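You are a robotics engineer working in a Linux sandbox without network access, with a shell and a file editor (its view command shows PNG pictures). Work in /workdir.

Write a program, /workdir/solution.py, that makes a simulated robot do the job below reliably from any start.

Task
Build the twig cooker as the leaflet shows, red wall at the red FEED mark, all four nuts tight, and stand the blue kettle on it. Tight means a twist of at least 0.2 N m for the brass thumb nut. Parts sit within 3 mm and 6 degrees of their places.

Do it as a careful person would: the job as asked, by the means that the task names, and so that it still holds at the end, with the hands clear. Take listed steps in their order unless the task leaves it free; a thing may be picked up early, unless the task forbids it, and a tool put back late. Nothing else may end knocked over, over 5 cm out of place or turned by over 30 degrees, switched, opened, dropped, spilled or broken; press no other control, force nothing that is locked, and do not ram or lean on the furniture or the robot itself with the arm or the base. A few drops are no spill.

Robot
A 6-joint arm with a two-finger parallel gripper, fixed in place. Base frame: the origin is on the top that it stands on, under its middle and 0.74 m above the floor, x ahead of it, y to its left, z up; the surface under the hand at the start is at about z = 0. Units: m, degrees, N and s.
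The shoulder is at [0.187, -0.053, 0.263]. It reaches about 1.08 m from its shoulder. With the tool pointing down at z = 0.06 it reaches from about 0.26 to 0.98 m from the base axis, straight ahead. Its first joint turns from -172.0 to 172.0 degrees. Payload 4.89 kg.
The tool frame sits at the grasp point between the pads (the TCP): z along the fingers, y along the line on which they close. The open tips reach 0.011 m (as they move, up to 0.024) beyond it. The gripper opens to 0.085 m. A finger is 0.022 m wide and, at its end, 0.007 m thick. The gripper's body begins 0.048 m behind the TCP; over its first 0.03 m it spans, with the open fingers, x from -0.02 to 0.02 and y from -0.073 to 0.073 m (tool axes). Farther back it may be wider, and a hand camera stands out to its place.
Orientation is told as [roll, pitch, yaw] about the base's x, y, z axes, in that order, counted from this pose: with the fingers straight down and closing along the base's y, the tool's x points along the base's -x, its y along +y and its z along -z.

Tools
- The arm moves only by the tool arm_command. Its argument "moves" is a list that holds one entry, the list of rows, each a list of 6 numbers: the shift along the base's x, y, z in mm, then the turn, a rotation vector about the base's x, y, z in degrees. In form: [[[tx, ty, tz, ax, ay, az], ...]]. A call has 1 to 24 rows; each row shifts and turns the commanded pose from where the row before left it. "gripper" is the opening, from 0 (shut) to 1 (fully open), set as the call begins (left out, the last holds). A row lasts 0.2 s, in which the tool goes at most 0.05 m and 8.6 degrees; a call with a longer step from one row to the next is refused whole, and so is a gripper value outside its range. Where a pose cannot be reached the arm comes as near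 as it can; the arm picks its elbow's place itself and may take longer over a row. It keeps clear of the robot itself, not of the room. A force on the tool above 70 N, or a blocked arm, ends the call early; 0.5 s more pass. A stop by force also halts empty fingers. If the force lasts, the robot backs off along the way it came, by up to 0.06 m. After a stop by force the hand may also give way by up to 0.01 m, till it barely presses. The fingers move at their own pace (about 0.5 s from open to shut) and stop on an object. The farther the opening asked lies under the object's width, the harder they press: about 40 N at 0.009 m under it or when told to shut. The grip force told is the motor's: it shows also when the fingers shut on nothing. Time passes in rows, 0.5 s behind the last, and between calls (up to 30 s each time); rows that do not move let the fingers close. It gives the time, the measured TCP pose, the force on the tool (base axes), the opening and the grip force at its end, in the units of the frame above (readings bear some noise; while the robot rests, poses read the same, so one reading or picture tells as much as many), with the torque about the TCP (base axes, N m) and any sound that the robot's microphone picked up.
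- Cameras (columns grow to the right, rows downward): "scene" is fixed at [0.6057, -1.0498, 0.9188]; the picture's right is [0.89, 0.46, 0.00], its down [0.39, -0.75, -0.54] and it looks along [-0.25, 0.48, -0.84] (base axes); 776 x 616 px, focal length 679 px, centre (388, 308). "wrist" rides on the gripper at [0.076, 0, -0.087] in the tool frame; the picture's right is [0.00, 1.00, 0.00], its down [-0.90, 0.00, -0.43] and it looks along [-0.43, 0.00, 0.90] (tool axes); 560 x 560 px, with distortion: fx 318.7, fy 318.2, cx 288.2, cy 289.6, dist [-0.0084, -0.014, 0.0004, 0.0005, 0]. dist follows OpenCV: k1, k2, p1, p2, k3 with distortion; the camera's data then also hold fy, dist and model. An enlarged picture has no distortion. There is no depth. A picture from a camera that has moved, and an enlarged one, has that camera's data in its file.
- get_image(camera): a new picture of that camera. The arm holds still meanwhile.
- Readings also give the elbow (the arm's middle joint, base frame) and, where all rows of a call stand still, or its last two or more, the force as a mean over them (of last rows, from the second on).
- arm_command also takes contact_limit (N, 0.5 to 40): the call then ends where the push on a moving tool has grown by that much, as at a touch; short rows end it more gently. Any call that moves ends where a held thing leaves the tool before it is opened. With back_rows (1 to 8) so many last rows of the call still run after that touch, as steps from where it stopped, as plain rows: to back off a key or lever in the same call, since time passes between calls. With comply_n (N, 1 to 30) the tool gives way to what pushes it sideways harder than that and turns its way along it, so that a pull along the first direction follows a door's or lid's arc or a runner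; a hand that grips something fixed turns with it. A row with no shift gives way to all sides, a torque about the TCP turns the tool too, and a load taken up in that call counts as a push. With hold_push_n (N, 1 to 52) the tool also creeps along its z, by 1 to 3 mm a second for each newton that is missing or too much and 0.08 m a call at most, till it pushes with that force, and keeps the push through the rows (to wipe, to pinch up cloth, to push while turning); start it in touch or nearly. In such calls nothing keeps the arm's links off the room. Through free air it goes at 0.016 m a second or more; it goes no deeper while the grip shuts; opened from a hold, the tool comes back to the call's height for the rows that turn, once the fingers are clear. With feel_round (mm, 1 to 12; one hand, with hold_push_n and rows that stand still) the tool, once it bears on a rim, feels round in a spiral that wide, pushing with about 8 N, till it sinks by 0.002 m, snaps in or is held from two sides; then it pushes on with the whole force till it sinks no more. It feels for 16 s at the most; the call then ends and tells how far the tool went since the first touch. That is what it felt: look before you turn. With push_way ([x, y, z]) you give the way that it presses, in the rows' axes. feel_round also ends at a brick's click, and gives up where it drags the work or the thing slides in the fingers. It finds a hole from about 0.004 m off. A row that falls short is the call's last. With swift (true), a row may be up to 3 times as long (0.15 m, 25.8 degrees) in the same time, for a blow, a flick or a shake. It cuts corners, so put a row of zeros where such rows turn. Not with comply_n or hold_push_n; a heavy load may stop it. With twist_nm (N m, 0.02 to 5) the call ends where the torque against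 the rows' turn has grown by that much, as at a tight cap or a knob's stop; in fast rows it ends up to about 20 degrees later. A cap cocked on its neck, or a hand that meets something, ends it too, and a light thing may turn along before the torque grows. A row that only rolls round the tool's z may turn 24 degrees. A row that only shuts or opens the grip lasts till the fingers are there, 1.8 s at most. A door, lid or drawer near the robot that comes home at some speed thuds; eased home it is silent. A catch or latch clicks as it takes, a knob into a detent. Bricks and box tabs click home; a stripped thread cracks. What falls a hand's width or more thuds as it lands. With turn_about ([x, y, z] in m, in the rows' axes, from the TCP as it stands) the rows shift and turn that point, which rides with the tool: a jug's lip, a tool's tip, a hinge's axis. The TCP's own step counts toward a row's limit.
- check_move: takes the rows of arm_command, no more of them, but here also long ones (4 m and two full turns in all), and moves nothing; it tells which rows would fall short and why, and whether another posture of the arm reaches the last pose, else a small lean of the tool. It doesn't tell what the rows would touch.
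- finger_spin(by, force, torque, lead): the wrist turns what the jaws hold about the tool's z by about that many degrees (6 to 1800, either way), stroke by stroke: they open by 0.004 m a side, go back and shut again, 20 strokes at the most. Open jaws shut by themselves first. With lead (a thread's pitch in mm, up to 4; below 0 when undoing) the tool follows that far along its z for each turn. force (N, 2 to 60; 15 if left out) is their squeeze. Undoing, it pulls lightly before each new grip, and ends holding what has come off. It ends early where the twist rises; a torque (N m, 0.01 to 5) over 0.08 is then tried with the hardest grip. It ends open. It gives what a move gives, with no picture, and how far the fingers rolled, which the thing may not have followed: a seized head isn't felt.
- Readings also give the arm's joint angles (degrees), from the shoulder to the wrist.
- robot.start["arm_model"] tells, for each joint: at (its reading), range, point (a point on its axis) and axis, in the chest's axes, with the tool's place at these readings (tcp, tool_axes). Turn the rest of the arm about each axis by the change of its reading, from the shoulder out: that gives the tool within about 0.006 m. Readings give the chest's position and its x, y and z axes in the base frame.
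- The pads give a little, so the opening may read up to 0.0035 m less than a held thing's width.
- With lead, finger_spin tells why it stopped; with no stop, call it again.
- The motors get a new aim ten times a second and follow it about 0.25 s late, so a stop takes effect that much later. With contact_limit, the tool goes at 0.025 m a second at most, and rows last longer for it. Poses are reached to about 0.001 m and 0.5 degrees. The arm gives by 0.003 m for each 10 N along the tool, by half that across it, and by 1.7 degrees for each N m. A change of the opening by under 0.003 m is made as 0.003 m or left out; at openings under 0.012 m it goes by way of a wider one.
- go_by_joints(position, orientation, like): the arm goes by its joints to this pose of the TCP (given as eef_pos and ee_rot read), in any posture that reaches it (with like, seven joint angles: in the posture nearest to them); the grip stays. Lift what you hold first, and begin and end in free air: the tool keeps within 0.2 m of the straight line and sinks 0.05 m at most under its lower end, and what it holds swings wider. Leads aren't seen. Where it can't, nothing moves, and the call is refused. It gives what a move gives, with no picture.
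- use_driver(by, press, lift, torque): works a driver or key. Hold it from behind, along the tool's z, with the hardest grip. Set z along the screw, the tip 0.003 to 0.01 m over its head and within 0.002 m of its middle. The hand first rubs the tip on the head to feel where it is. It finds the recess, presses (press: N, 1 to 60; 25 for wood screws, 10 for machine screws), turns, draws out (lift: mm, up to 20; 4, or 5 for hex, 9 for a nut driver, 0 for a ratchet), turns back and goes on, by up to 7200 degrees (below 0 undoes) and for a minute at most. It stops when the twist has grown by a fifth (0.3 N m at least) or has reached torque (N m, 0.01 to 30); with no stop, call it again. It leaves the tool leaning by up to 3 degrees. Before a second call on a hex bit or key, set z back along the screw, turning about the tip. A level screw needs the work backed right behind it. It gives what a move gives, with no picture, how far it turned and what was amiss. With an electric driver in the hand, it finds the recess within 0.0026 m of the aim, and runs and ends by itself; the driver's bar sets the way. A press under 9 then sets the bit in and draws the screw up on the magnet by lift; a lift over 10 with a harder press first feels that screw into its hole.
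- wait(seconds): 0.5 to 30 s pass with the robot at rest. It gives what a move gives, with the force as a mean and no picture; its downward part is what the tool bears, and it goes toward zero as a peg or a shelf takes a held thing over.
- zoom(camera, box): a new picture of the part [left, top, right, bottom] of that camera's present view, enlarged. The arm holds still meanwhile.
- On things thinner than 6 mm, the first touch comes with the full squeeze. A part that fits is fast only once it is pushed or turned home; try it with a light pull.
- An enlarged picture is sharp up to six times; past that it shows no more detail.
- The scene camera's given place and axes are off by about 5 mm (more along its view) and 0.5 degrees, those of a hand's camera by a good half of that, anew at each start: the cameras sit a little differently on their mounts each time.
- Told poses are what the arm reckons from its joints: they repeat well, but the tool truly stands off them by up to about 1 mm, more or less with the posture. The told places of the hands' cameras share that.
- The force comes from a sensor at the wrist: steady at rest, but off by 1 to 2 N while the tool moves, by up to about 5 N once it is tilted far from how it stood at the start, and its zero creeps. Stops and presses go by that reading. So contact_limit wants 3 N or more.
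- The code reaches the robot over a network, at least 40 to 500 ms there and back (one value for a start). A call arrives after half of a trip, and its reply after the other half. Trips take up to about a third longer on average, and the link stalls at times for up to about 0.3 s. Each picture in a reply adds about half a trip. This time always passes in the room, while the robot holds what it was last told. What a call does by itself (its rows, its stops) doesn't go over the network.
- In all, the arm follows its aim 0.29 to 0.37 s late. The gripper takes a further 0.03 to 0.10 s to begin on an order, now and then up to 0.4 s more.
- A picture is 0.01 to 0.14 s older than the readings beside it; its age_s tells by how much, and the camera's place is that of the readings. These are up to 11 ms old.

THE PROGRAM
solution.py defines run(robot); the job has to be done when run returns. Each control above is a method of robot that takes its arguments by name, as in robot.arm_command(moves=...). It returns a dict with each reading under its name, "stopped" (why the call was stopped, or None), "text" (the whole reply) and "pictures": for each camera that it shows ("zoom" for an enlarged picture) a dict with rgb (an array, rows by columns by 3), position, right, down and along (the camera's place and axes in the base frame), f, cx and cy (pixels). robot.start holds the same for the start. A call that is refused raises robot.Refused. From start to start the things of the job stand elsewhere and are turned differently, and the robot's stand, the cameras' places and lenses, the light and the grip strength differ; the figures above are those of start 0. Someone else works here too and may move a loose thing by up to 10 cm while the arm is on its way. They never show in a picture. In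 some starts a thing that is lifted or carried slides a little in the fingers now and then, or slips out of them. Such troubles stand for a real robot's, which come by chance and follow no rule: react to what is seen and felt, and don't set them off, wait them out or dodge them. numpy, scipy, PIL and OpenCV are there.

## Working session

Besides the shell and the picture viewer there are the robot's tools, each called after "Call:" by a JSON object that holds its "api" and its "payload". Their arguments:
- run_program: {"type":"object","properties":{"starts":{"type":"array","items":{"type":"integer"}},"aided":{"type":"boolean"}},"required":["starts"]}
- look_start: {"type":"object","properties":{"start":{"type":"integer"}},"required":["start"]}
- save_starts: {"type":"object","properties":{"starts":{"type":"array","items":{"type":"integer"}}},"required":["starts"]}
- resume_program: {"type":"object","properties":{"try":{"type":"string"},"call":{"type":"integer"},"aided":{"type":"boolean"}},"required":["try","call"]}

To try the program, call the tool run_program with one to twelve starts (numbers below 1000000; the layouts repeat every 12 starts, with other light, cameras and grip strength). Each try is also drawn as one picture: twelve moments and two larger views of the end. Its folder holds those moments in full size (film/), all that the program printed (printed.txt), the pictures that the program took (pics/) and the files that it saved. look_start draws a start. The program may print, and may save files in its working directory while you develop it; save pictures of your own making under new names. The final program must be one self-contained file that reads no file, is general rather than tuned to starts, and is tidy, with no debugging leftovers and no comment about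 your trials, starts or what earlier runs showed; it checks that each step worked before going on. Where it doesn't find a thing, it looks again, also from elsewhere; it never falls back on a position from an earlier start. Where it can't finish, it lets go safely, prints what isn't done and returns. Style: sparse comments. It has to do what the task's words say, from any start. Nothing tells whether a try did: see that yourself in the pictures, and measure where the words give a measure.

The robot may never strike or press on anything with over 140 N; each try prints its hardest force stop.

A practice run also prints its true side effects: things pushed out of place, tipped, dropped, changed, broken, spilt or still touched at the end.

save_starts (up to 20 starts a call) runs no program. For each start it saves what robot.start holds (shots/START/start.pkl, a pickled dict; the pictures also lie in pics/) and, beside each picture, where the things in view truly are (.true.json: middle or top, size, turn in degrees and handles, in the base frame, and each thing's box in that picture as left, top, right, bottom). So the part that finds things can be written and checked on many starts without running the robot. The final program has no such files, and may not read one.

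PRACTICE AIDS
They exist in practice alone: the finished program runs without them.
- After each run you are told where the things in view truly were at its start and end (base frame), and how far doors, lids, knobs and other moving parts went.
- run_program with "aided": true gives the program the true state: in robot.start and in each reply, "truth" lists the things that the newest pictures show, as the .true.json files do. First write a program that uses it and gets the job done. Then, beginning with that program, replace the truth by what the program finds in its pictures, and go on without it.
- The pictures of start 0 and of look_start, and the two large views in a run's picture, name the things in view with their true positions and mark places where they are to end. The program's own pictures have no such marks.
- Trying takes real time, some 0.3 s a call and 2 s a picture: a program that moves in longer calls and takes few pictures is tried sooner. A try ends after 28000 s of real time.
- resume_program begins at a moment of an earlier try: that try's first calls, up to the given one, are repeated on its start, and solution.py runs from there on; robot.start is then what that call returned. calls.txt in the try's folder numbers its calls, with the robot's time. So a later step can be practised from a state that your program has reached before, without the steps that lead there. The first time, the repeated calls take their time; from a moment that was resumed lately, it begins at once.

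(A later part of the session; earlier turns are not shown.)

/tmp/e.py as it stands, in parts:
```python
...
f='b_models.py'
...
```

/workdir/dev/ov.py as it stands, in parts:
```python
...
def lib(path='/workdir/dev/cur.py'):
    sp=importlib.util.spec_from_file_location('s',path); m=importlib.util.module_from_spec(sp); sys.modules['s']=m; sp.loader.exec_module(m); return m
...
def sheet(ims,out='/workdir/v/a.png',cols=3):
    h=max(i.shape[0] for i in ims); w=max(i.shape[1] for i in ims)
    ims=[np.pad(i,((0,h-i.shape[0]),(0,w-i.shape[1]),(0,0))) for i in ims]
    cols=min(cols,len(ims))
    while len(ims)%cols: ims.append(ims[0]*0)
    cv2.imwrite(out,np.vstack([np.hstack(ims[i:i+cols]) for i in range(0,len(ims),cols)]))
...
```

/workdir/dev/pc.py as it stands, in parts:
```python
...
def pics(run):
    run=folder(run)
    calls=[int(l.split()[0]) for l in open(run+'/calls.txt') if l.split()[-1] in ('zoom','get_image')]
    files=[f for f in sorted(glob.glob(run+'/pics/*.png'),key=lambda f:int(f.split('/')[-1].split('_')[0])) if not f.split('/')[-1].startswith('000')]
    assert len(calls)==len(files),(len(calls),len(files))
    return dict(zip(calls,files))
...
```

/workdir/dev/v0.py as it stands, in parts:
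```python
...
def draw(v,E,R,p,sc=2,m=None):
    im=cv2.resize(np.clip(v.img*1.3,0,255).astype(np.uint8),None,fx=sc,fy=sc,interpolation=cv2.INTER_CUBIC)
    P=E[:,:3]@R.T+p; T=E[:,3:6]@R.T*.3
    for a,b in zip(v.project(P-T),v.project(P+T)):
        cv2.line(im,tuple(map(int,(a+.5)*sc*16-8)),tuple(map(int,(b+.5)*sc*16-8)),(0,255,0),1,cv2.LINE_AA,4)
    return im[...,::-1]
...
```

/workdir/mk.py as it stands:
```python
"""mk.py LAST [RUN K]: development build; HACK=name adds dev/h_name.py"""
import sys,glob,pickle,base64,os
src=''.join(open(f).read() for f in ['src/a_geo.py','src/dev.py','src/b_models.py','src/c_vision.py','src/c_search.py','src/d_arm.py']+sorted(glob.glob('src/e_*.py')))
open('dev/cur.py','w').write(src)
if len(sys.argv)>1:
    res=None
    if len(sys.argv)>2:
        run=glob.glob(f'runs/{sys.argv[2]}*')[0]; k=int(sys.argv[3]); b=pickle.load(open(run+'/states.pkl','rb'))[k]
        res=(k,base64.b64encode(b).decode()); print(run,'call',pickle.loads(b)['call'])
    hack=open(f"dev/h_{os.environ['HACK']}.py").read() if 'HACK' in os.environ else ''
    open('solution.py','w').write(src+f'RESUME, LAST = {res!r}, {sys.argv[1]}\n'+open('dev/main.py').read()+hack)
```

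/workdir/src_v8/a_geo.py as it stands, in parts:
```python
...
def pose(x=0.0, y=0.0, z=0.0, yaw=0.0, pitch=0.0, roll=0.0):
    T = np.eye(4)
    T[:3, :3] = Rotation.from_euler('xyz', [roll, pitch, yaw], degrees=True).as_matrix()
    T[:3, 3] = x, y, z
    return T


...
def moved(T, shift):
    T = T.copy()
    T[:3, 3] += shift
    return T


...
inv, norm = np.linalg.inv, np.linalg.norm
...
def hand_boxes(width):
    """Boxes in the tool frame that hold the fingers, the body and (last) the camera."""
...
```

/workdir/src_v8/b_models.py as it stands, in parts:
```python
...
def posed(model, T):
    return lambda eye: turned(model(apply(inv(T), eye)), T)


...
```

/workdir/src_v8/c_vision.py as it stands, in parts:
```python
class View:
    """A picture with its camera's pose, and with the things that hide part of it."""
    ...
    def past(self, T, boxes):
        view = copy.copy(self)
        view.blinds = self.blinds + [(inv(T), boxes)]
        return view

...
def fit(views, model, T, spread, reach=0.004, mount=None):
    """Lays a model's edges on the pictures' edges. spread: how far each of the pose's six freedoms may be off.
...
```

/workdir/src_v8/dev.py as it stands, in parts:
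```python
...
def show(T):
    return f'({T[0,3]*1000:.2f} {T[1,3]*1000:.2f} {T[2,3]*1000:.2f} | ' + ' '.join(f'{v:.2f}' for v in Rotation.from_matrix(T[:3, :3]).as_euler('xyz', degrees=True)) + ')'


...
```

```bash
cd /workdir && md5sum solution.py dev/final_4.py && ls runs/048_start600/film | tail -5 && python - <<'EOF'
from PIL import Image
import glob
for r in sorted(glob.glob('runs/048_*'))[:1]:
    print(Image.open(r+'/film.png').size, [ (f,Image.open(f).size) for f in sorted(glob.glob(r+'/film/*'))[-3:]])
EOF
```

```text
4c711950ba66aadcf22ea6381a64a24a  solution.py
4c711950ba66aadcf22ea6381a64a24a  dev/final_4.py
07_546s.png
08_723s.png
09_897s.png
10_1050s.png
11_1186s.png
(1280, 1000) [('runs/048_start600/film/09_897s.png', (640, 400)), ('runs/048_start600/film/10_1050s.png', (640, 400)), ('runs/048_start600/film/11_1186s.png', (640, 400))]
```

View /workdir/runs/048_start601/film.png

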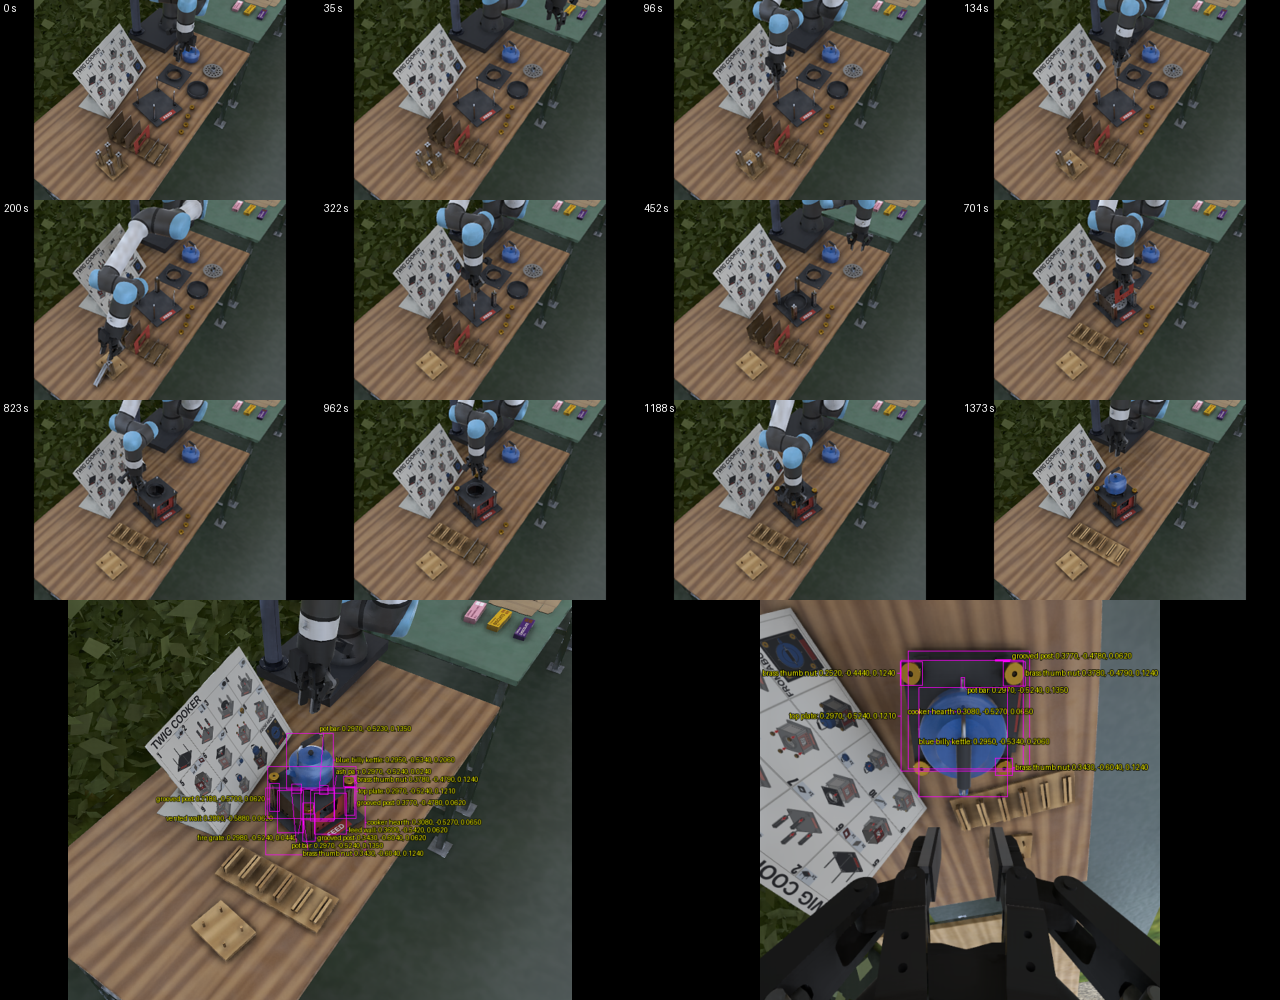

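Call:
{"api": "run_program", "payload": {"starts": [606,607,608,609,610,611], "aided": false}}

```text
start 606: the program ran to its end; ended at 1169 s after 613 calls; force stops 0; side effects: none; picture: runs/049_start606/film.png
truly, at the start (base frame, m): cooker hearth middle [0.324, -0.52, 0.065], turned 97.0 degrees; grooved post middle [0.37, -0.939, 0.062], turned 72.0 degrees; grooved post middle [0.385, -0.891, 0.062], turned 72.0 degrees; grooved post middle [0.303, -0.918, 0.062], turned 72.0 degrees; grooved post middle [0.318, -0.87, 0.062], turned 72.0 degrees; feed wall middle [0.398, -0.741, 0.06], turned 97.0 degrees; vented wall middle [0.349, -0.747, 0.06], turned 97.0 degrees; vented wall middle [0.299, -0.753, 0.06], turned 97.0 degrees; vented wall middle [0.249, -0.76, 0.06], turned 97.0 degrees; ash pan middle [0.462, -0.314, 0.012], turned 85.0 degrees; fire grate middle [0.416, -0.128, 0.014], turned 83.0 degrees; top plate middle [0.239, -0.307, 0.01], turned 107.0 degrees; pot bar middle [0.499, -0.729, 0.022], turned 97.0 degrees; pot bar middle [0.449, -0.735, 0.022], turned 97.0 degrees; blue billy kettle middle [0.24, -0.138, 0.06], turned 179.0 degrees; brass thumb nut middle [0.472, -0.601, 0.009], turned 88.0 degrees
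truly, at the end (base frame, m): cooker hearth middle [0.324, -0.519, 0.065], turned 97.0 degrees; grooved post middle [0.385, -0.577, 0.062], turned 7.0 degrees; grooved post middle [0.37, -0.449, 0.062], turned 95.0 degrees; grooved post middle [0.241, -0.464, 0.062], turned 97.0 degrees; grooved post middle [0.256, -0.593, 0.062], turned 96.0 degrees; feed wall middle [0.377, -0.512, 0.062], turned 97.0 degrees; vented wall middle [0.306, -0.456, 0.062], turned -173.0 degrees; vented wall middle [0.321, -0.585, 0.062], turned -173.0 degrees; vented wall middle [0.248, -0.528, 0.062], turned 97.0 degrees; ash pan middle [0.313, -0.52, 0.024], turned 57.0 degrees; fire grate middle [0.313, -0.52, 0.044], turned 97.0 degrees; top plate middle [0.313, -0.52, 0.121], turned -173.0 degrees; pot bar middle [0.313, -0.519, 0.135], turned 97.0 degrees; pot bar middle [0.314, -0.52, 0.135], turned -173.0 degrees; blue billy kettle middle [0.311, -0.51, 0.206], turned 97.0 degrees; brass thumb nut middle [0.385, -0.578, 0.124], turned 44.0 degrees
this is the other bar; trying again
The cooker is built and the kettle stands on it.

start 607: the program ran to its end; ended at 1361 s after 632 calls; force stops 0; side effects: none; picture: runs/049_start607/film.png
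truly, at the start (base frame, m): cooker hearth middle [0.323, -0.534, 0.065], turned 97.0 degrees; grooved post middle [0.426, -0.9, 0.062], turned 101.0 degrees; grooved post middle [0.416, -0.85, 0.062], turned 101.0 degrees; grooved post middle [0.357, -0.913, 0.062], turned 101.0 degrees; grooved post middle [0.347, -0.863, 0.062], turned 101.0 degrees; feed wall middle [0.378, -0.72, 0.06], turned 98.0 degrees; vented wall middle [0.329, -0.727, 0.06], turned 98.0 degrees; vented wall middle [0.279, -0.734, 0.06], turned 98.0 degrees; vented wall middle [0.23, -0.741, 0.06], turned 98.0 degrees; ash pan middle [0.441, -0.304, 0.012], turned 84.0 degrees; fire grate middle [0.46, -0.15, 0.014], turned 78.0 degrees; top plate middle [0.235, -0.319, 0.01], turned 79.0 degrees; pot bar middle [0.479, -0.706, 0.022], turned 98.0 degrees; pot bar middle [0.429, -0.713, 0.022], turned 98.0 degrees; blue billy kettle middle [0.299, -0.125, 0.06], turned -179.0 degrees; brass thumb nut middle [0.496, -0.612, 0.009], turned 85.0 degrees
truly, at the end (base frame, m): cooker hearth middle [0.323, -0.534, 0.065], turned 97.0 degrees; grooved post middle [0.384, -0.592, 0.062], turned 97.0 degrees; grooved post middle [0.369, -0.463, 0.062], turned 96.0 degrees; grooved post middle [0.255, -0.607, 0.062], turned 97.0 degrees; vented wall middle [0.304, -0.471, 0.062], turned -173.0 degrees; vented wall middle [0.32, -0.6, 0.062], turned -173.0 degrees; ash pan middle [0.312, -0.535, 0.024], turned 60.0 degrees; top plate middle [0.311, -0.535, 0.121], turned 97.0 degrees; pot bar middle [0.311, -0.535, 0.135], turned 97.0 degrees; pot bar middle [0.311, -0.535, 0.135], turned -173.0 degrees; blue billy kettle middle [0.31, -0.525, 0.206], turned 97.0 degrees; brass thumb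 nut middle [0.384, -0.592, 0.124], turned 66.0 degrees; brass thumb nut middle [0.369, -0.463, 0.124], turned 66.0 degrees; brass thumb nut middle [0.255, -0.607, 0.124], turned -174.0 degrees; brass thumb nut middle [0.24, -0.478, 0.124], turned 122.0 degrees; slotted block middle [0.354, -0.723, 0.016], turned 98.0 degrees
this is the other bar; trying again
The cooker is built and the kettle stands on it.

start 608: the program ran to its end; ended at 1395 s after 639 calls; force stops 0; side effects: none; picture: runs/049_start608/film.png
truly, at the start (base frame, m): cooker hearth middle [0.296, -0.52, 0.065], turned 77.0 degrees; grooved post middle [0.38, -0.939, 0.062], turned 69.0 degrees; grooved post middle [0.398, -0.893, 0.062], turned 69.0 degrees; grooved post middle [0.314, -0.914, 0.062], turned 69.0 degrees; grooved post middle [0.332, -0.867, 0.062], turned 69.0 degrees; feed wall middle [0.379, -0.745, 0.06], turned 99.0 degrees; vented wall middle [0.33, -0.753, 0.06], turned 99.0 degrees; vented wall middle [0.28, -0.761, 0.06], turned 99.0 degrees; vented wall middle [0.231, -0.769, 0.06], turned 99.0 degrees; ash pan middle [0.43, -0.321, 0.012], turned 75.0 degrees; fire grate middle [0.419, -0.12, 0.014], turned 103.0 degrees; top plate middle [0.237, -0.3, 0.01], turned 75.0 degrees; pot bar middle [0.479, -0.728, 0.022], turned 99.0 degrees; pot bar middle [0.43, -0.736, 0.022], turned 99.0 degrees; blue billy kettle middle [0.212, -0.092, 0.06], turned -166.0 degrees; brass thumb nut middle [0.499, -0.631, 0.009], turned 87.0 degrees
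truly, at the end (base frame, m): cooker hearth middle [0.296, -0.518, 0.065], turned 77.0 degrees; grooved post middle [0.334, -0.594, 0.062], turned -13.0 degrees; grooved post middle [0.363, -0.467, 0.062], turned 77.0 degrees; grooved post middle [0.207, -0.565, 0.062], turned 78.0 degrees; feed wall middle [0.348, -0.531, 0.062], turned 77.0 degrees; vented wall middle [0.271, -0.579, 0.062], turned 167.0 degrees; ash pan middle [0.286, -0.516, 0.024], turned 52.0 degrees; fire grate middle [0.285, -0.516, 0.044], turned 77.0 degrees; top plate middle [0.285, -0.516, 0.121], turned 77.0 degrees; pot bar middle [0.285, -0.516, 0.135], turned 77.0 degrees; pot bar middle [0.285, -0.516, 0.135], turned 167.0 degrees; blue billy kettle middle [0.288, -0.505, 0.206], turned 77.0 degrees; brass thumb nut middle [0.334, -0.594, 0.124], turned 70.0 degrees; brass thumb nut middle [0.363, -0.467, 0.124], turned 34.0 degrees; brass thumb nut middle [0.236, -0.438, 0.124], turned 35.0 degrees; brass thumb nut middle [0.207, -0.565, 0.124], turned 49.0 degrees
the nut is not where it was; trying again
The cooker is built and the kettle stands on it.

start 609: the program ran to its end; ended at 1330 s after 711 calls; force stops 0; side effects: none; picture: runs/049_start609/film.png
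truly, at the start (base frame, m): cooker hearth middle [0.289, -0.531, 0.065], turned 104.0 degrees; grooved post middle [0.281, -0.898, 0.062], turned 99.0 degrees; grooved post middle [0.273, -0.849, 0.062], turned 99.0 degrees; grooved post middle [0.212, -0.909, 0.062], turned 99.0 degrees; grooved post middle [0.204, -0.86, 0.062], turned 99.0 degrees; feed wall middle [0.345, -0.735, 0.06], turned 83.0 degrees; vented wall middle [0.295, -0.728, 0.06], turned 83.0 degrees; vented wall middle [0.246, -0.722, 0.06], turned 83.0 degrees; vented wall middle [0.196, -0.715, 0.06], turned 83.0 degrees; ash pan middle [0.4, -0.316, 0.012], turned 90.0 degrees; fire grate middle [0.435, -0.122, 0.014], turned 79.0 degrees; top plate middle [0.227, -0.301, 0.01], turned 73.0 degrees; pot bar middle [0.445, -0.748, 0.022], turned 83.0 degrees; pot bar middle [0.395, -0.741, 0.022], turned 83.0 degrees; blue billy kettle middle [0.231, -0.085, 0.06], turned 153.0 degrees; brass thumb nut middle [0.469, -0.635, 0.009], turned 87.0 degrees
truly, at the end (base frame, m): cooker hearth middle [0.288, -0.53, 0.065], turned 104.0 degrees; grooved post middle [0.355, -0.58, 0.062], turned 103.0 degrees; grooved post middle [0.324, -0.454, 0.062], turned 104.0 degrees; grooved post middle [0.229, -0.612, 0.062], turned 104.0 degrees; vented wall middle [0.292, -0.596, 0.062], turned 14.0 degrees; fire grate middle [0.277, -0.533, 0.044], turned 104.0 degrees; top plate middle [0.277, -0.533, 0.121], turned 14.0 degrees; pot bar middle [0.277, -0.533, 0.135], turned 104.0 degrees; pot bar middle [0.276, -0.533, 0.135], turned 14.0 degrees; blue billy kettle middle [0.274, -0.524, 0.206], turned 105.0 degrees; brass thumb nut middle [0.356, -0.58, 0.124], turned 77.0 degrees; brass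 thumb nut middle [0.324, -0.454, 0.124], turned 79.0 degrees; brass thumb nut middle [0.198, -0.486, 0.124], turned 45.0 degrees; brass thumb nut middle [0.23, -0.612, 0.124], turned 49.0 degrees; cooker leaflet middle [-0.002, -0.453, 0.133], turned 93.0 degrees; slotted block middle [0.319, -0.731, 0.016], turned 83.0 degrees
the ash pan is not in its place; trying again
the arm did not get to [ 0.282 -0.59   0.192]: stopped in row 6: the held thing left the tool; the commanded pose is now the measured one; trying again
the ash pan is not in its place; trying again
the ash pan is not in its place; trying again
this is the other bar; trying again
The cooker is built and the kettle stands on it.

start 610: the program ran to its end; ended at 1535 s after 824 calls; force stops 0; side effects: none; picture: runs/049_start610/film.png
truly, at the start (base frame, m): cooker hearth middle [0.293, -0.542, 0.065], turned 85.0 degrees; grooved post middle [0.319, -0.915, 0.062], turned 97.0 degrees; grooved post middle [0.313, -0.866, 0.062], turned 97.0 degrees; grooved post middle [0.25, -0.924, 0.062], turned 97.0 degrees; grooved post middle [0.243, -0.875, 0.062], turned 97.0 degrees; feed wall middle [0.361, -0.732, 0.06], turned 103.0 degrees; vented wall middle [0.312, -0.743, 0.06], turned 103.0 degrees; vented wall middle [0.263, -0.754, 0.06], turned 103.0 degrees; vented wall middle [0.215, -0.765, 0.06], turned 103.0 degrees; ash pan middle [0.42, -0.311, 0.012], turned 102.0 degrees; fire grate middle [0.456, -0.132, 0.014], turned 76.0 degrees; top plate middle [0.246, -0.288, 0.01], turned 95.0 degrees; pot bar middle [0.46, -0.71, 0.022], turned 103.0 degrees; pot bar middle [0.411, -0.721, 0.022], turned 103.0 degrees; blue billy kettle middle [0.198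, -0.089, 0.06], turned -158.0 degrees; brass thumb nut middle [0.46, -0.611, 0.009], turned 82.0 degrees
truly, at the end (base frame, m): cooker hearth middle [0.293, -0.542, 0.065], turned 85.0 degrees; grooved post middle [0.341, -0.611, 0.062], turned 85.0 degrees; grooved post middle [0.223, -0.47, 0.062], turned 85.0 degrees; grooved post middle [0.353, -0.482, 0.062], turned 85.0 degrees; grooved post middle [0.211, -0.6, 0.062], turned 85.0 degrees; feed wall middle [0.361, -0.732, 0.06], turned 103.0 degrees; vented wall middle [0.312, -0.743, 0.06], turned 103.0 degrees; vented wall middle [0.263, -0.754, 0.06], turned 103.0 degrees; vented wall middle [0.215, -0.765, 0.06], turned 103.0 degrees; ash pan middle [0.274, -0.542, 0.024], turned 66.0 degrees; fire grate middle [0.456, -0.132, 0.014], turned 76.0 degrees; top plate middle [0.246, -0.288, 0.01], turned 95.0 degrees; pot bar middle [0.46, -0.71, 0.022], turned 103.0 degrees; pot bar middle [0.411, -0.721, 0.022], turned 103.0 degrees; blue billy kettle middle [0.198, -0.089, 0.06], turned -158.0 degrees; brass thumb nut middle [0.46, -0.611, 0.009], turned 82.0 degrees
the ash pan is not where it was; trying again
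the ash pan is not in its place; trying again
the ash pan is out of reach; trying again
the ash pan is out of reach; trying again
the ash pan is out of reach; trying again
the ash pan is out of reach; trying again
the ash pan is out of reach; trying again
the ash pan is out of reach; trying again
the ash pan is out of reach; trying again
the ash pan is out of reach; trying again
the ash pan is out of reach; trying again
the ash pan is out of reach; trying again
the ash pan is out of reach; trying again
the ash pan is out of reach; trying again
the ash pan is out of reach; trying again
the ash pan is not to be found; trying again
the ash pan is not to be found; trying again
the ash pan is not to be found; trying again
the ash pan is not to be found; trying again
the ash pan is out of reach
giving up. Not done: ash pan, grate, vented wall, vented wall, vented wall, feed wall, top plate, nut, nut, nut, nut, bar with its notch up, bar with its notch down, kettle

start 611: the program ran to its end; ended at 1128 s after 626 calls; force stops 0; side effects: none; picture: runs/049_start611/film.png
truly, at the start (base frame, m): cooker hearth middle [0.305, -0.512, 0.065], turned 115.0 degrees; grooved post middle [0.371, -0.902, 0.062], turned 117.0 degrees; grooved post middle [0.348, -0.857, 0.062], turned 117.0 degrees; grooved post middle [0.308, -0.934, 0.062], turned 117.0 degrees; grooved post middle [0.286, -0.889, 0.062], turned 117.0 degrees; feed wall middle [0.343, -0.736, 0.06], turned 94.0 degrees; vented wall middle [0.293, -0.74, 0.06], turned 94.0 degrees; vented wall middle [0.244, -0.744, 0.06], turned 94.0 degrees; vented wall middle [0.194, -0.748, 0.06], turned 94.0 degrees; ash pan middle [0.44, -0.315, 0.012], turned 90.0 degrees; fire grate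 middle [0.456, -0.174, 0.014], turned 81.0 degrees; top plate middle [0.255, -0.282, 0.01], turned 96.0 degrees; pot bar middle [0.444, -0.728, 0.022], turned 94.0 degrees; pot bar middle [0.394, -0.732, 0.022], turned 94.0 degrees; blue billy kettle middle [0.214, -0.095, 0.06], turned 160.0 degrees; brass thumb nut middle [0.494, -0.617, 0.009], turned 97.0 degrees
truly, at the end (base frame, m): cooker hearth middle [0.305, -0.512, 0.065], turned 115.0 degrees; grooved post middle [0.326, -0.429, 0.062], turned 115.0 degrees; grooved post middle [0.263, -0.602, 0.062], turned 115.0 degrees; grooved post middle [0.381, -0.548, 0.062], turned 114.0 degrees; vented wall middle [0.322, -0.575, 0.062], turned 25.0 degrees; fire grate middle [0.295, -0.517, 0.044], turned 115.0 degrees; top plate middle [0.294, -0.517, 0.121], turned 25.0 degrees; pot bar middle [0.294, -0.516, 0.135], turned 115.0 degrees; pot bar middle [0.294, -0.517, 0.135], turned 25.0 degrees; blue billy kettle middle [0.289, -0.506, 0.206], turned 114.0 degrees; brass thumb nut middle [0.381, -0.548, 0.124], turned 79.0 degrees; brass thumb nut middle [0.326, -0.43, 0.124], turned 30.0 degrees; brass thumb nut middle [0.208, -0.485, 0.124], turned 62.0 degrees; brass thumb nut middle [0.263, -0.603, 0.124], turned 54.0 degrees; cooker leaflet middle [0.022, -0.547, 0.133], turned 99.0 degrees; slotted block middle [0.317, -0.738, 0.016], turned 94.0 degrees
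The cooker is built and the kettle stands on it.
```

```bash
cd /workdir && cat dev/pc.py; ls runs/049_start610 runs/049_start610/pics | head -20; ls runs/049_start610/pics | wc -l; awk '$4!="arm_command"' runs/049_start610/calls.txt | awk '{printf "%s:%s ", $1, $2}' | cut -c1-1800; echo; awk '$4!="arm_command"' runs/049_start609/calls.txt | awk '{printf "%s:%s ", $1, $2}' | cut -c1-1500
```

```text
"""pc.py RUN call...: the program's pictures of these calls"""
import sys,glob,cv2,numpy as np
sys.path.insert(0,'/workdir/dev'); from ov import folder,sheet
def pics(run):
    run=folder(run)
    calls=[int(l.split()[0]) for l in open(run+'/calls.txt') if l.split()[-1] in ('zoom','get_image')]
    files=[f for f in sorted(glob.glob(run+'/pics/*.png'),key=lambda f:int(f.split('/')[-1].split('_')[0])) if not f.split('/')[-1].startswith('000')]
    assert len(calls)==len(files),(len(calls),len(files))
    return dict(zip(calls,files))
if __name__=='__main__':
    P=pics(sys.argv[1]); ims=[]
    for k in sys.argv[2:]:
        im=cv2.resize(np.clip(cv2.imread(P[int(k)])*1.6,0,255).astype('uint8'),(560,560)); cv2.putText(im,k,(4,16),0,.5,(0,255,255),1); ims.append(im)
    sheet(ims)
runs/049_start610:
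calls.txt
film
film.png
pics
printed.txt
solution.py

runs/049_start610/pics:
000_scene.json
000_scene.png
000_wrist.json
000_wrist.png
002_scene.json
002_scene.png
006_wrist.json
006_wrist.png
008_zoom.json
008_zoom.png
011_zoom.json
580
2:1.7 5:7.7 7:9.3 9:13.8 11:16.2 13:20.6 15:25.1 17:27.9 20:33.5 22:36.5 24:39.9 26:42.4 28:53.6 30:57.0 32:59.7 35:63.7 39:70.1 40:70.7 43:74.2 50:91.8 52:95.1 54:98.5 56:101.3 59:105.4 63:112.6 64:113.2 69:119.9 76:137.4 78:141.7 80:145.3 82:148.1 85:152.1 89:159.9 90:160.5 94:165.6 101:183.0 103:187.3 105:191.0 107:193.6 110:197.8 114:204.9 115:205.7 118:209.1 125:226.9 127:234.1 130:241.3 134:249.4 136:252.5 138:256.0 140:258.5 142:274.8 145:282.3 147:285.1 150:289.2 154:297.1 155:297.6 157:299.4 162:307.6 164:310.7 166:313.8 170:320.7 172:323.8 174:327.2 176:329.6 179:342.1 181:345.1 183:348.5 186:352.1 190:365.0 192:368.1 194:371.5 196:374.1 199:386.6 201:389.6 203:393.1 206:396.5 209:404.6 213:408.7 217:412.9 221:417.0 224:424.9 226:427.9 228:431.4 230:433.8 233:446.5 235:449.4 237:452.8 240:456.3 244:469.8 246:472.8 248:476.2 250:478.7 253:491.4 255:494.2 257:497.8 260:501.2 264:514.5 266:517.5 268:521.0 270:523.4 273:536.5 275:539.7 277:543.1 280:546.5 284:555.8 288:559.8 292:564.1 296:568.2 299:576.1 301:579.1 303:582.6 305:585.0 308:597.6 310:600.6 312:604.1 315:607.5 319:621.0 321:624.1 323:627.5 325:630.0 328:643.0 330:646.0 332:649.5 335:653.0 339:668.0 341:671.1 343:674.5 345:677.0 348:691.4 350:694.5 352:697.9 355:701.7 359:712.0 363:716.1 367:720.4 371:724.5 374:732.8 376:735.6 378:739.0 380:741.5 383:755.9 385:758.7 387:762.2 390:765.6 394:776.2 398:780.5 402:784.8 406:788.9 409:797.1 411:800.2 413:803.4 415:805.9 418:819.7 420:822.5 422:826.0 425:829.8 429:840.1 433:844.2 437:848.5 441:852.6 444:860.8 446:863.9 448:867.1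 450:869.6 453:883.7 455:886.6 457:890.0 460:893.5 464:903.8 468:907.9 472:912.2 476:916.3 479:924.4 481:927.4 483:930.6 485:933.1 488:947.3 490:950.1 492:953.6 495:957.0 499:967.5 503:971.6 507:975.9 511:980.0 514:988.2 516:991.0 518:

2:1.7 5:7.3 7:9.0 9:13.4 11:15.8 13:20.3 15:24.7 17:27.7 20:33.2 22:36.2 24:39.6 26:42.1 28:52.0 30:55.7 32:58.5 35:62.5 38:67.9 39:68.5 48:81.1 55:98.5 57:101.4 59:104.8 61:107.4 64:111.4 67:117.3 68:118.1 72:123.2 79:140.3 81:144.5 83:147.9 85:150.7 88:154.7 92:162.6 93:163.1 96:166.5 103:183.8 105:188.1 107:191.8 109:194.5 112:198.5 116:205.5 117:206.3 126:219.1 133:236.6 135:242.8 138:250.0 140:252.8 143:257.0 147:264.3 148:264.9 150:266.8 155:274.4 157:277.4 159:280.7 162:288.1 165:294.9 167:297.7 170:301.6 174:306.7 176:309.7 178:312.8 181:319.4 184:326.2 186:329.1 189:333.1 193:338.4 194:338.8 202:350.0 207:356.7 212:365.1 214:368.3 216:371.4 219:378.1 222:384.9 224:387.5 227:391.5 231:399.6 232:400.2 237:406.7 242:414.9 244:420.0 247:427.1 249:429.7 252:433.8 256:442.4 257:443.2 261:448.1 266:457.9 268:460.7 270:464.1 272:467.0 275:471.0 279:476.4 280:476.7 282:478.5 290:505.2 292:507.8 294:511.2 296:514.1 299:518.4 303:524.8 304:525.2 313:538.0 320:569.7 322:573.2 324:576.7 326:579.5 329:583.5 333:590.0 334:590.4 343:603.1 350:627.0 352:630.1 354:633.3 356:636.8 358:639.4 361:643.3 365:649.2 366:649.5 372:657.6 381:685.1 383:688.4 386:695.6 388:698.2 391:702.2 395:708.8 396:709.5 405:722.2 411:732.8 413:738.4 416:745.9 418:748.8 421:753.1 424:758.8 425:759.3 426:759.6 434:770.8 439:779.0 443:786.1 446:795.1 449:803.9 452:812.7 455:821.6 458:830.4 461:839.1 468:854.6 471:861.8 473:864.5 476:868.5 479:874.0 480:874.5 481:874.7 488:884.4 493:892.8 497:899.6 500:908.6 50
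```

View /workdir/runs/049_start610/film.png

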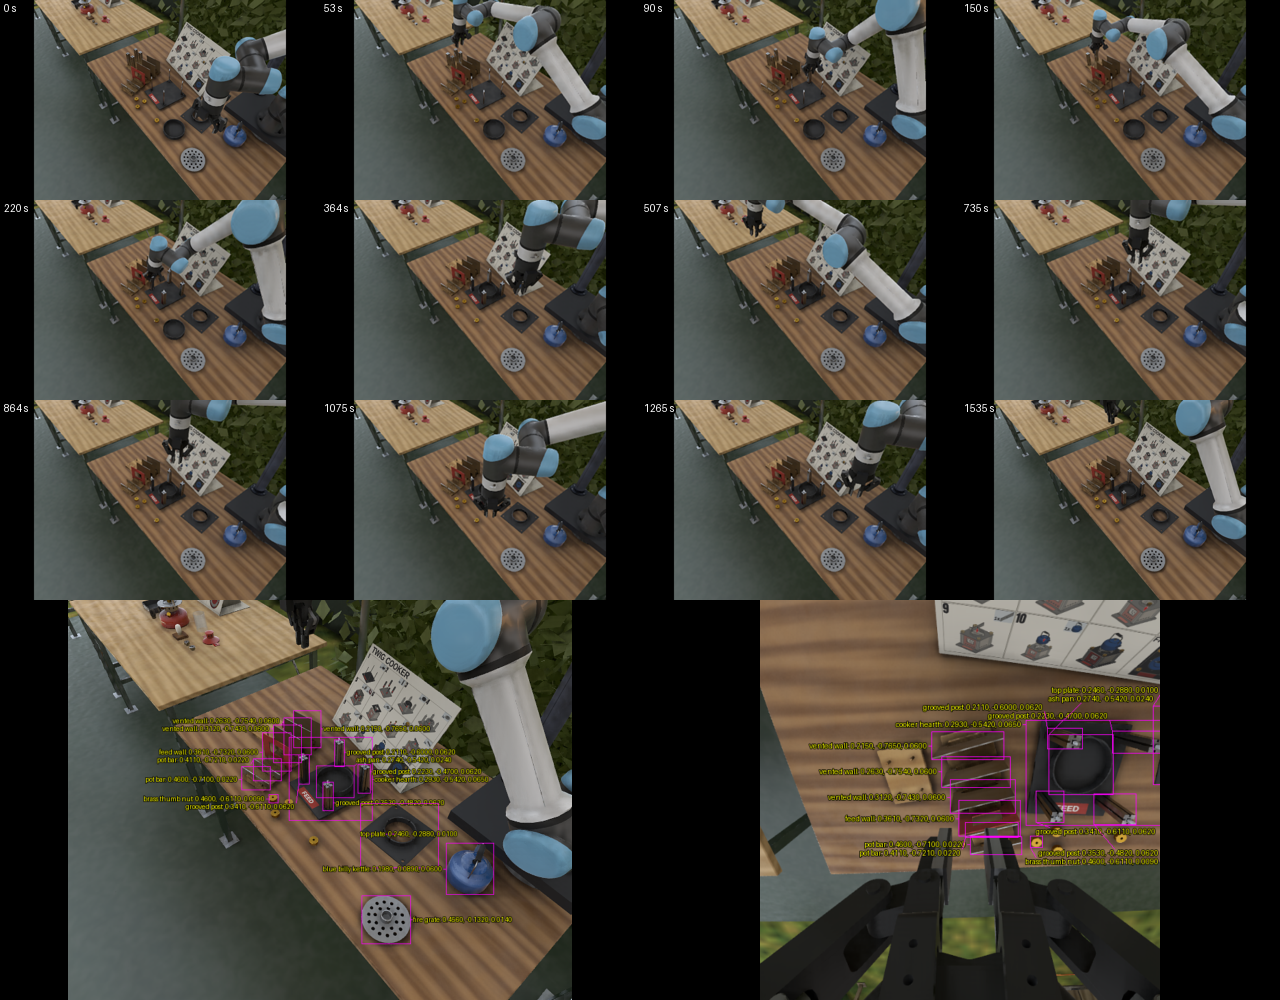

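```bash
cd /workdir && python dev/pc.py 049_start610 145 147 150 154 155 157 && cp v/a.png v/b.png && python dev/pc.py 049_start610 162 164 166 142 170 172; sed -n 140,170p runs/049_start610/calls.txt
```

```text
140 258.5 s get_image
141 274.7 s arm_command
142 274.8 s zoom
143 280.6 s arm_command
144 282.2 s arm_command
145 282.3 s zoom
146 285.0 s arm_command
147 285.1 s zoom
148 286.6 s arm_command
149 289.0 s arm_command
150 289.2 s zoom
151 291.6 s arm_command
152 295.0 s arm_command
153 297.0 s arm_command
154 297.1 s zoom
155 297.6 s get_image
156 299.3 s arm_command
157 299.4 s zoom
158 302.1 s arm_command
159 304.1 s arm_command
160 305.5 s arm_command
161 307.5 s arm_command
162 307.6 s zoom
163 310.6 s arm_command
164 310.7 s zoom
165 313.7 s arm_command
166 313.8 s zoom
167 315.3 s arm_command
168 317.1 s arm_command
169 320.6 s arm_command
170 320.7 s get_image
```

View /workdir/v/b.png

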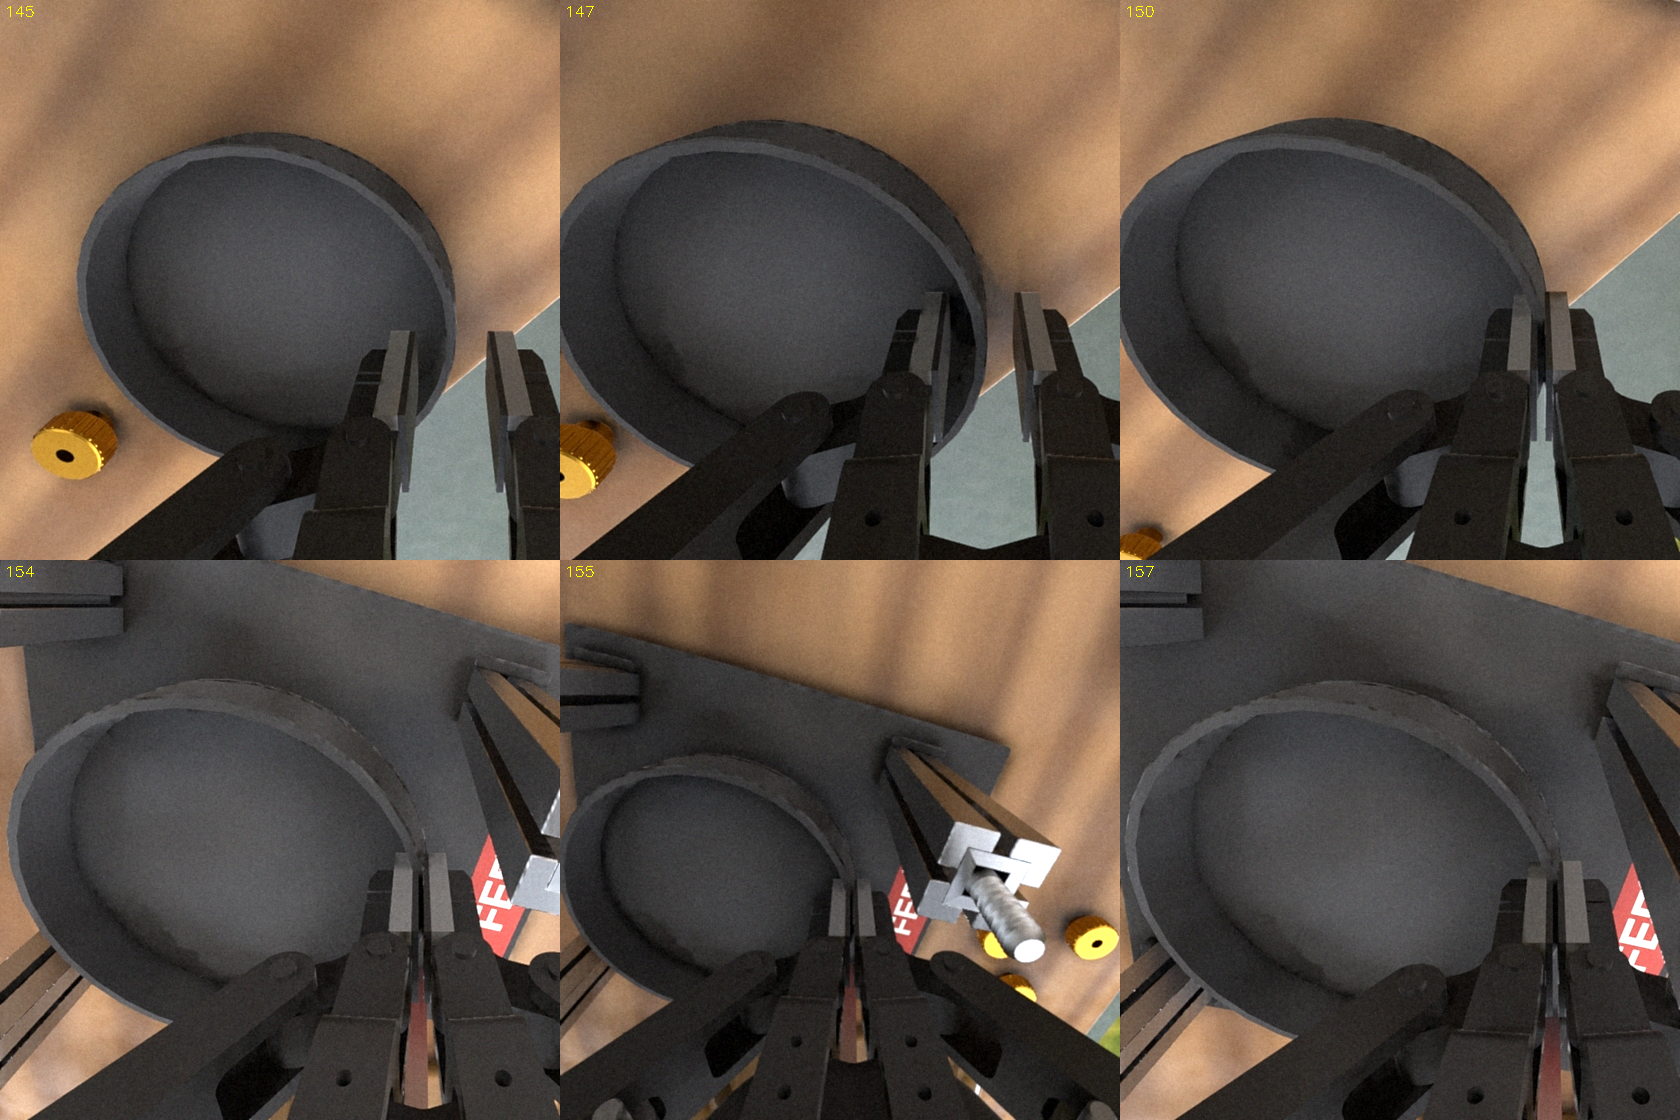

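View /workdir/v/a.png

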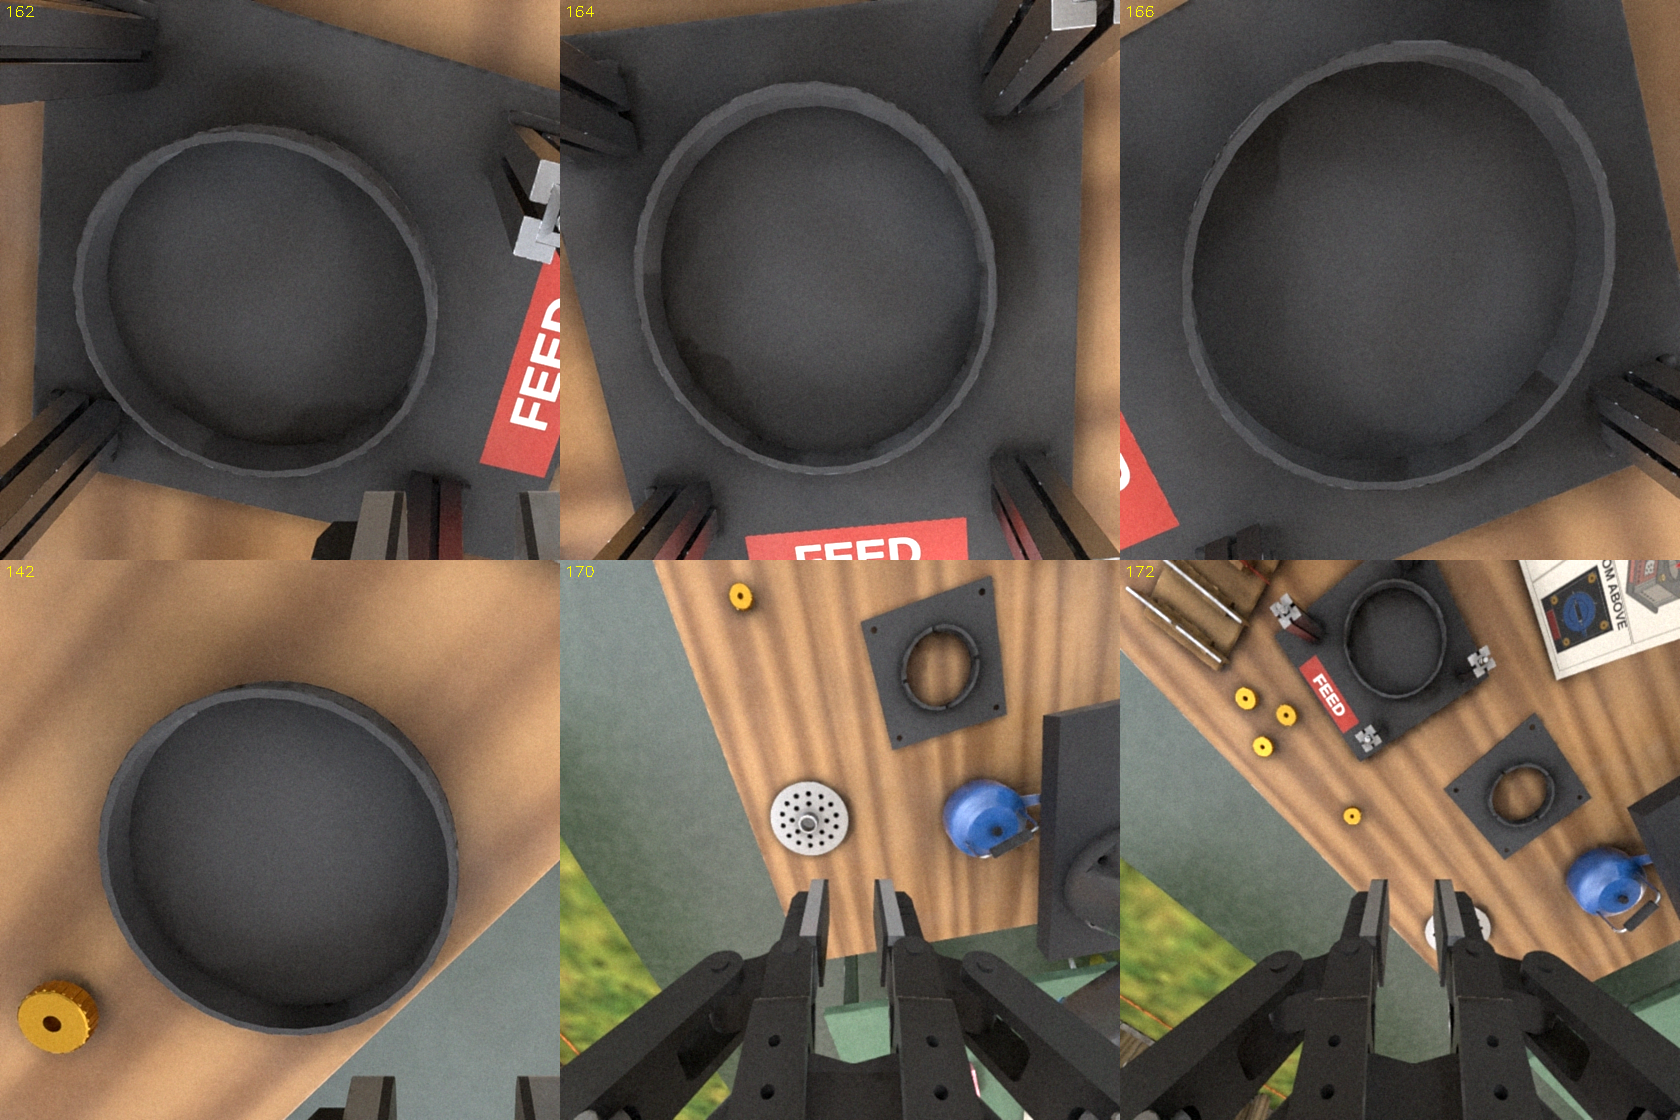

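```bash
cd /workdir && python mk.py && cat runs/049_start610/pics/008_zoom.json | head -50; cat > dev/pn.py <<'EOF'
import sys,json; sys.path.insert(0,'/workdir/dev')
from ov import *
from pc import pics
S=lib()
def load(f):
    d=json.load(open(f[:-4]+'.json')); d=d.get('camera',d) if isinstance(d.get('camera'),dict) else d
    return dict(d,rgb=cv2.imread(f)[...,::-1].copy())
def setup(run,H0):
    P=pics(run); ks=sorted(P)
    def tool(p):
        v=S.View(p); return v.told@S.inv(S.CAMERA)
    def V(k,mount=np.eye(4),w=0.003):
        p=load(P[k]); return S.View(p,mount).past(tool(p),S.hand_boxes(w)[:-2]), tool(p)
    views=[V(k,w=.085)[0] for k in ks[2:8]]
    H,share,mount=S.fit(views,S.hearth_edges,H0,(0.01,0.01,0.001,0.05,0.05,3),0.008,np.eye(4))
    print('hearth',S.show(H),share,S.show(mount))
    return P,V,H,mount
if __name__=='__main__':
    P,V,H,mount=setup('049_start610',S.pose(.282,-.541,0,85))
    for k in (150,154,157,162,164,166):
        v,T=V(k,mount,0.003 if k<160 else 0.019)
        print(k,'tool in hearth',S.show(S.inv(H)@T))
EOF
python dev/pn.py
```

```text
{"position": [0.272, -0.4382, 0.4461], "right": [0.9909, 0.1345, -0.0045], "down": [0.1233, -0.8948, 0.4291], "along": [0.0538, -0.4258, -0.9032], "f": 701.9, "cx": 244.9, "cy": 422.1, "age_s": 0.037}hearth (282.50 -539.89 0.03 | 0.03 -0.02 84.94) 0.9597765363128492 (-0.82 0.93 -2.65 | 0.08 -0.26 0.01)
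150 tool in hearth (290.32 -215.35 69.60 | -179.84 -0.31 49.56)
154 tool in hearth (15.07 -53.80 71.40 | -179.69 0.04 15.09)
157 tool in hearth (15.24 -54.11 54.25 | 179.78 -0.30 15.10)
162 tool in hearth (15.09 -54.36 183.42 | 179.63 -0.32 15.08)
164 tool in hearth (14.76 -54.21 183.65 | 179.48 0.38 84.93)
166 tool in hearth (14.09 -54.20 183.52 | -179.64 0.61 155.22)
```

```bash
cd /workdir && cat > dev/pn2.py <<'EOF'
import sys; sys.path.insert(0,'/workdir/dev')
from pn import *
P,V,H,mount=setup('049_start610',S.pose(.282,-.541,0,85))
G=S.pose(0,-0.056,0.031)@S.DOWN
ims=[]
for k in (147,150,154,157):
    v,T=V(k,mount,0.003 if k>147 else .019)
    old=S.inv(G)
    best=[]
    for sink in np.arange(0,.02,.002):
        for roll in (0,3,6,-3):
            A=S.moved(T,-S.UP*sink)@S.pose(roll=roll)
            F,sh=S.fit([v],S.posed(S.pan_rim_edges,old),A,(0.0015,0.0006,0.002,3,1.5,.3))
            best.append((sh,S.show(S.inv(T)@F),F))
    best.sort(key=lambda b:-b[0])
    for b in best[:3]: print(k,round(b[0],2),b[1],'pan in hearth',S.show(S.inv(H)@b[2]@old))
    ims.append(draw(S,v,[(S.pan_rim_edges,best[0][2]@old)],gain=1.8,text=str(k)))
vs=[V(k,mount,.019)[0] for k in (162,164,166)]
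for n in (1,2,3):
  for y in (0,.004,.008):
    F,sh=S.fit(vs[:n],S.pan_rim_edges,H@S.pose(0,y,.012),S.IN_PLACE); print(n,y,round(sh,2),S.show(S.inv(H)@F))
sheet(ims,cols=2)
EOF
python dev/pn2.py
```

```text
hearth (282.50 -539.89 0.03 | 0.03 -0.02 84.94) 0.9597765363128492 (-0.82 0.93 -2.65 | 0.08 -0.26 0.01)
147 0.33 (0.05 -0.80 11.17 | -1.94 -0.84 0.03) pan in hearth (332.68 -251.81 -10.37 | 2.03 -0.91 -130.47)
147 0.29 (0.57 -0.53 3.29 | 2.69 0.67 -0.01) pan in hearth (331.86 -249.28 -7.01 | -2.60 0.61 -130.42)
147 0.29 (1.51 -0.22 6.37 | 3.77 0.50 -0.03) pan in hearth (332.17 -248.41 -11.11 | -3.68 0.44 -130.40)
150 0.53 (-0.01 -1.38 2.80 | 6.66 1.07 0.12) pan in hearth (329.29 -247.52 29.38 | -6.82 1.38 -130.57)
150 0.5 (0.87 0.27 1.15 | -2.60 0.12 -0.04) pan in hearth (334.84 -251.81 39.87 | 2.44 0.43 -130.40)
150 0.5 (-0.07 -0.02 6.24 | -2.90 -0.69 0.04) pan in hearth (333.82 -252.77 35.07 | 2.74 -0.38 -130.48)
154 0.43 (-0.62 0.53 -0.24 | -1.44 0.46 0.02) pan in hearth (29.54 -109.07 41.76 | 1.13 0.42 -164.93)
154 0.4 (0.23 -1.23 2.99 | 6.83 0.05 -0.00) pan in hearth (28.44 -102.47 30.71 | -7.14 0.01 -164.90)
154 0.4 (0.31 -1.00 3.48 | 8.92 -0.08 -0.02) pan in hearth (28.15 -101.33 28.34 | -9.23 -0.12 -164.88)
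157 0.45 (-1.24 0.15 -1.69 | -3.49 -0.28 0.06) pan in hearth (29.10 -110.47 28.62 | 3.70 0.02 -164.96)
157 0.45 (-0.94 0.20 3.12 | -4.53 0.15 0.03) pan in hearth (29.79 -110.86 24.87 | 4.74 0.45 -164.92)
157 0.43 (-1.16 -1.65 1.91 | 2.85 0.81 0.07) pan in hearth (28.48 -105.31 18.80 | -2.63 1.11 -164.96)
1 0 0.18 (0.91 1.12 12.18 | -0.08 -0.01 -0.00)
1 0.004 0.9 (-2.08 7.70 11.35 | 0.11 0.12 0.00)
1 0.008 0.9 (-2.09 7.72 11.34 | 0.13 0.12 0.00)
2 0 0.17 (-0.50 1.89 9.24 | -0.00 0.02 0.00)
2 0.004 0.92 (-1.99 7.60 11.45 | 0.08 -0.01 0.05)
2 0.008 0.94 (-1.98 7.61 11.45 | 0.09 -0.02 0.24)
3 0 0.16 (0.10 2.52 9.22 | -0.09 0.22 0.01)
3 0.004 0.92 (-2.07 7.64 11.34 | 0.14 0.01 -0.00)
3 0.008 0.92 (-2.07 7.64 11.34 | 0.15 0.01 0.00)
```

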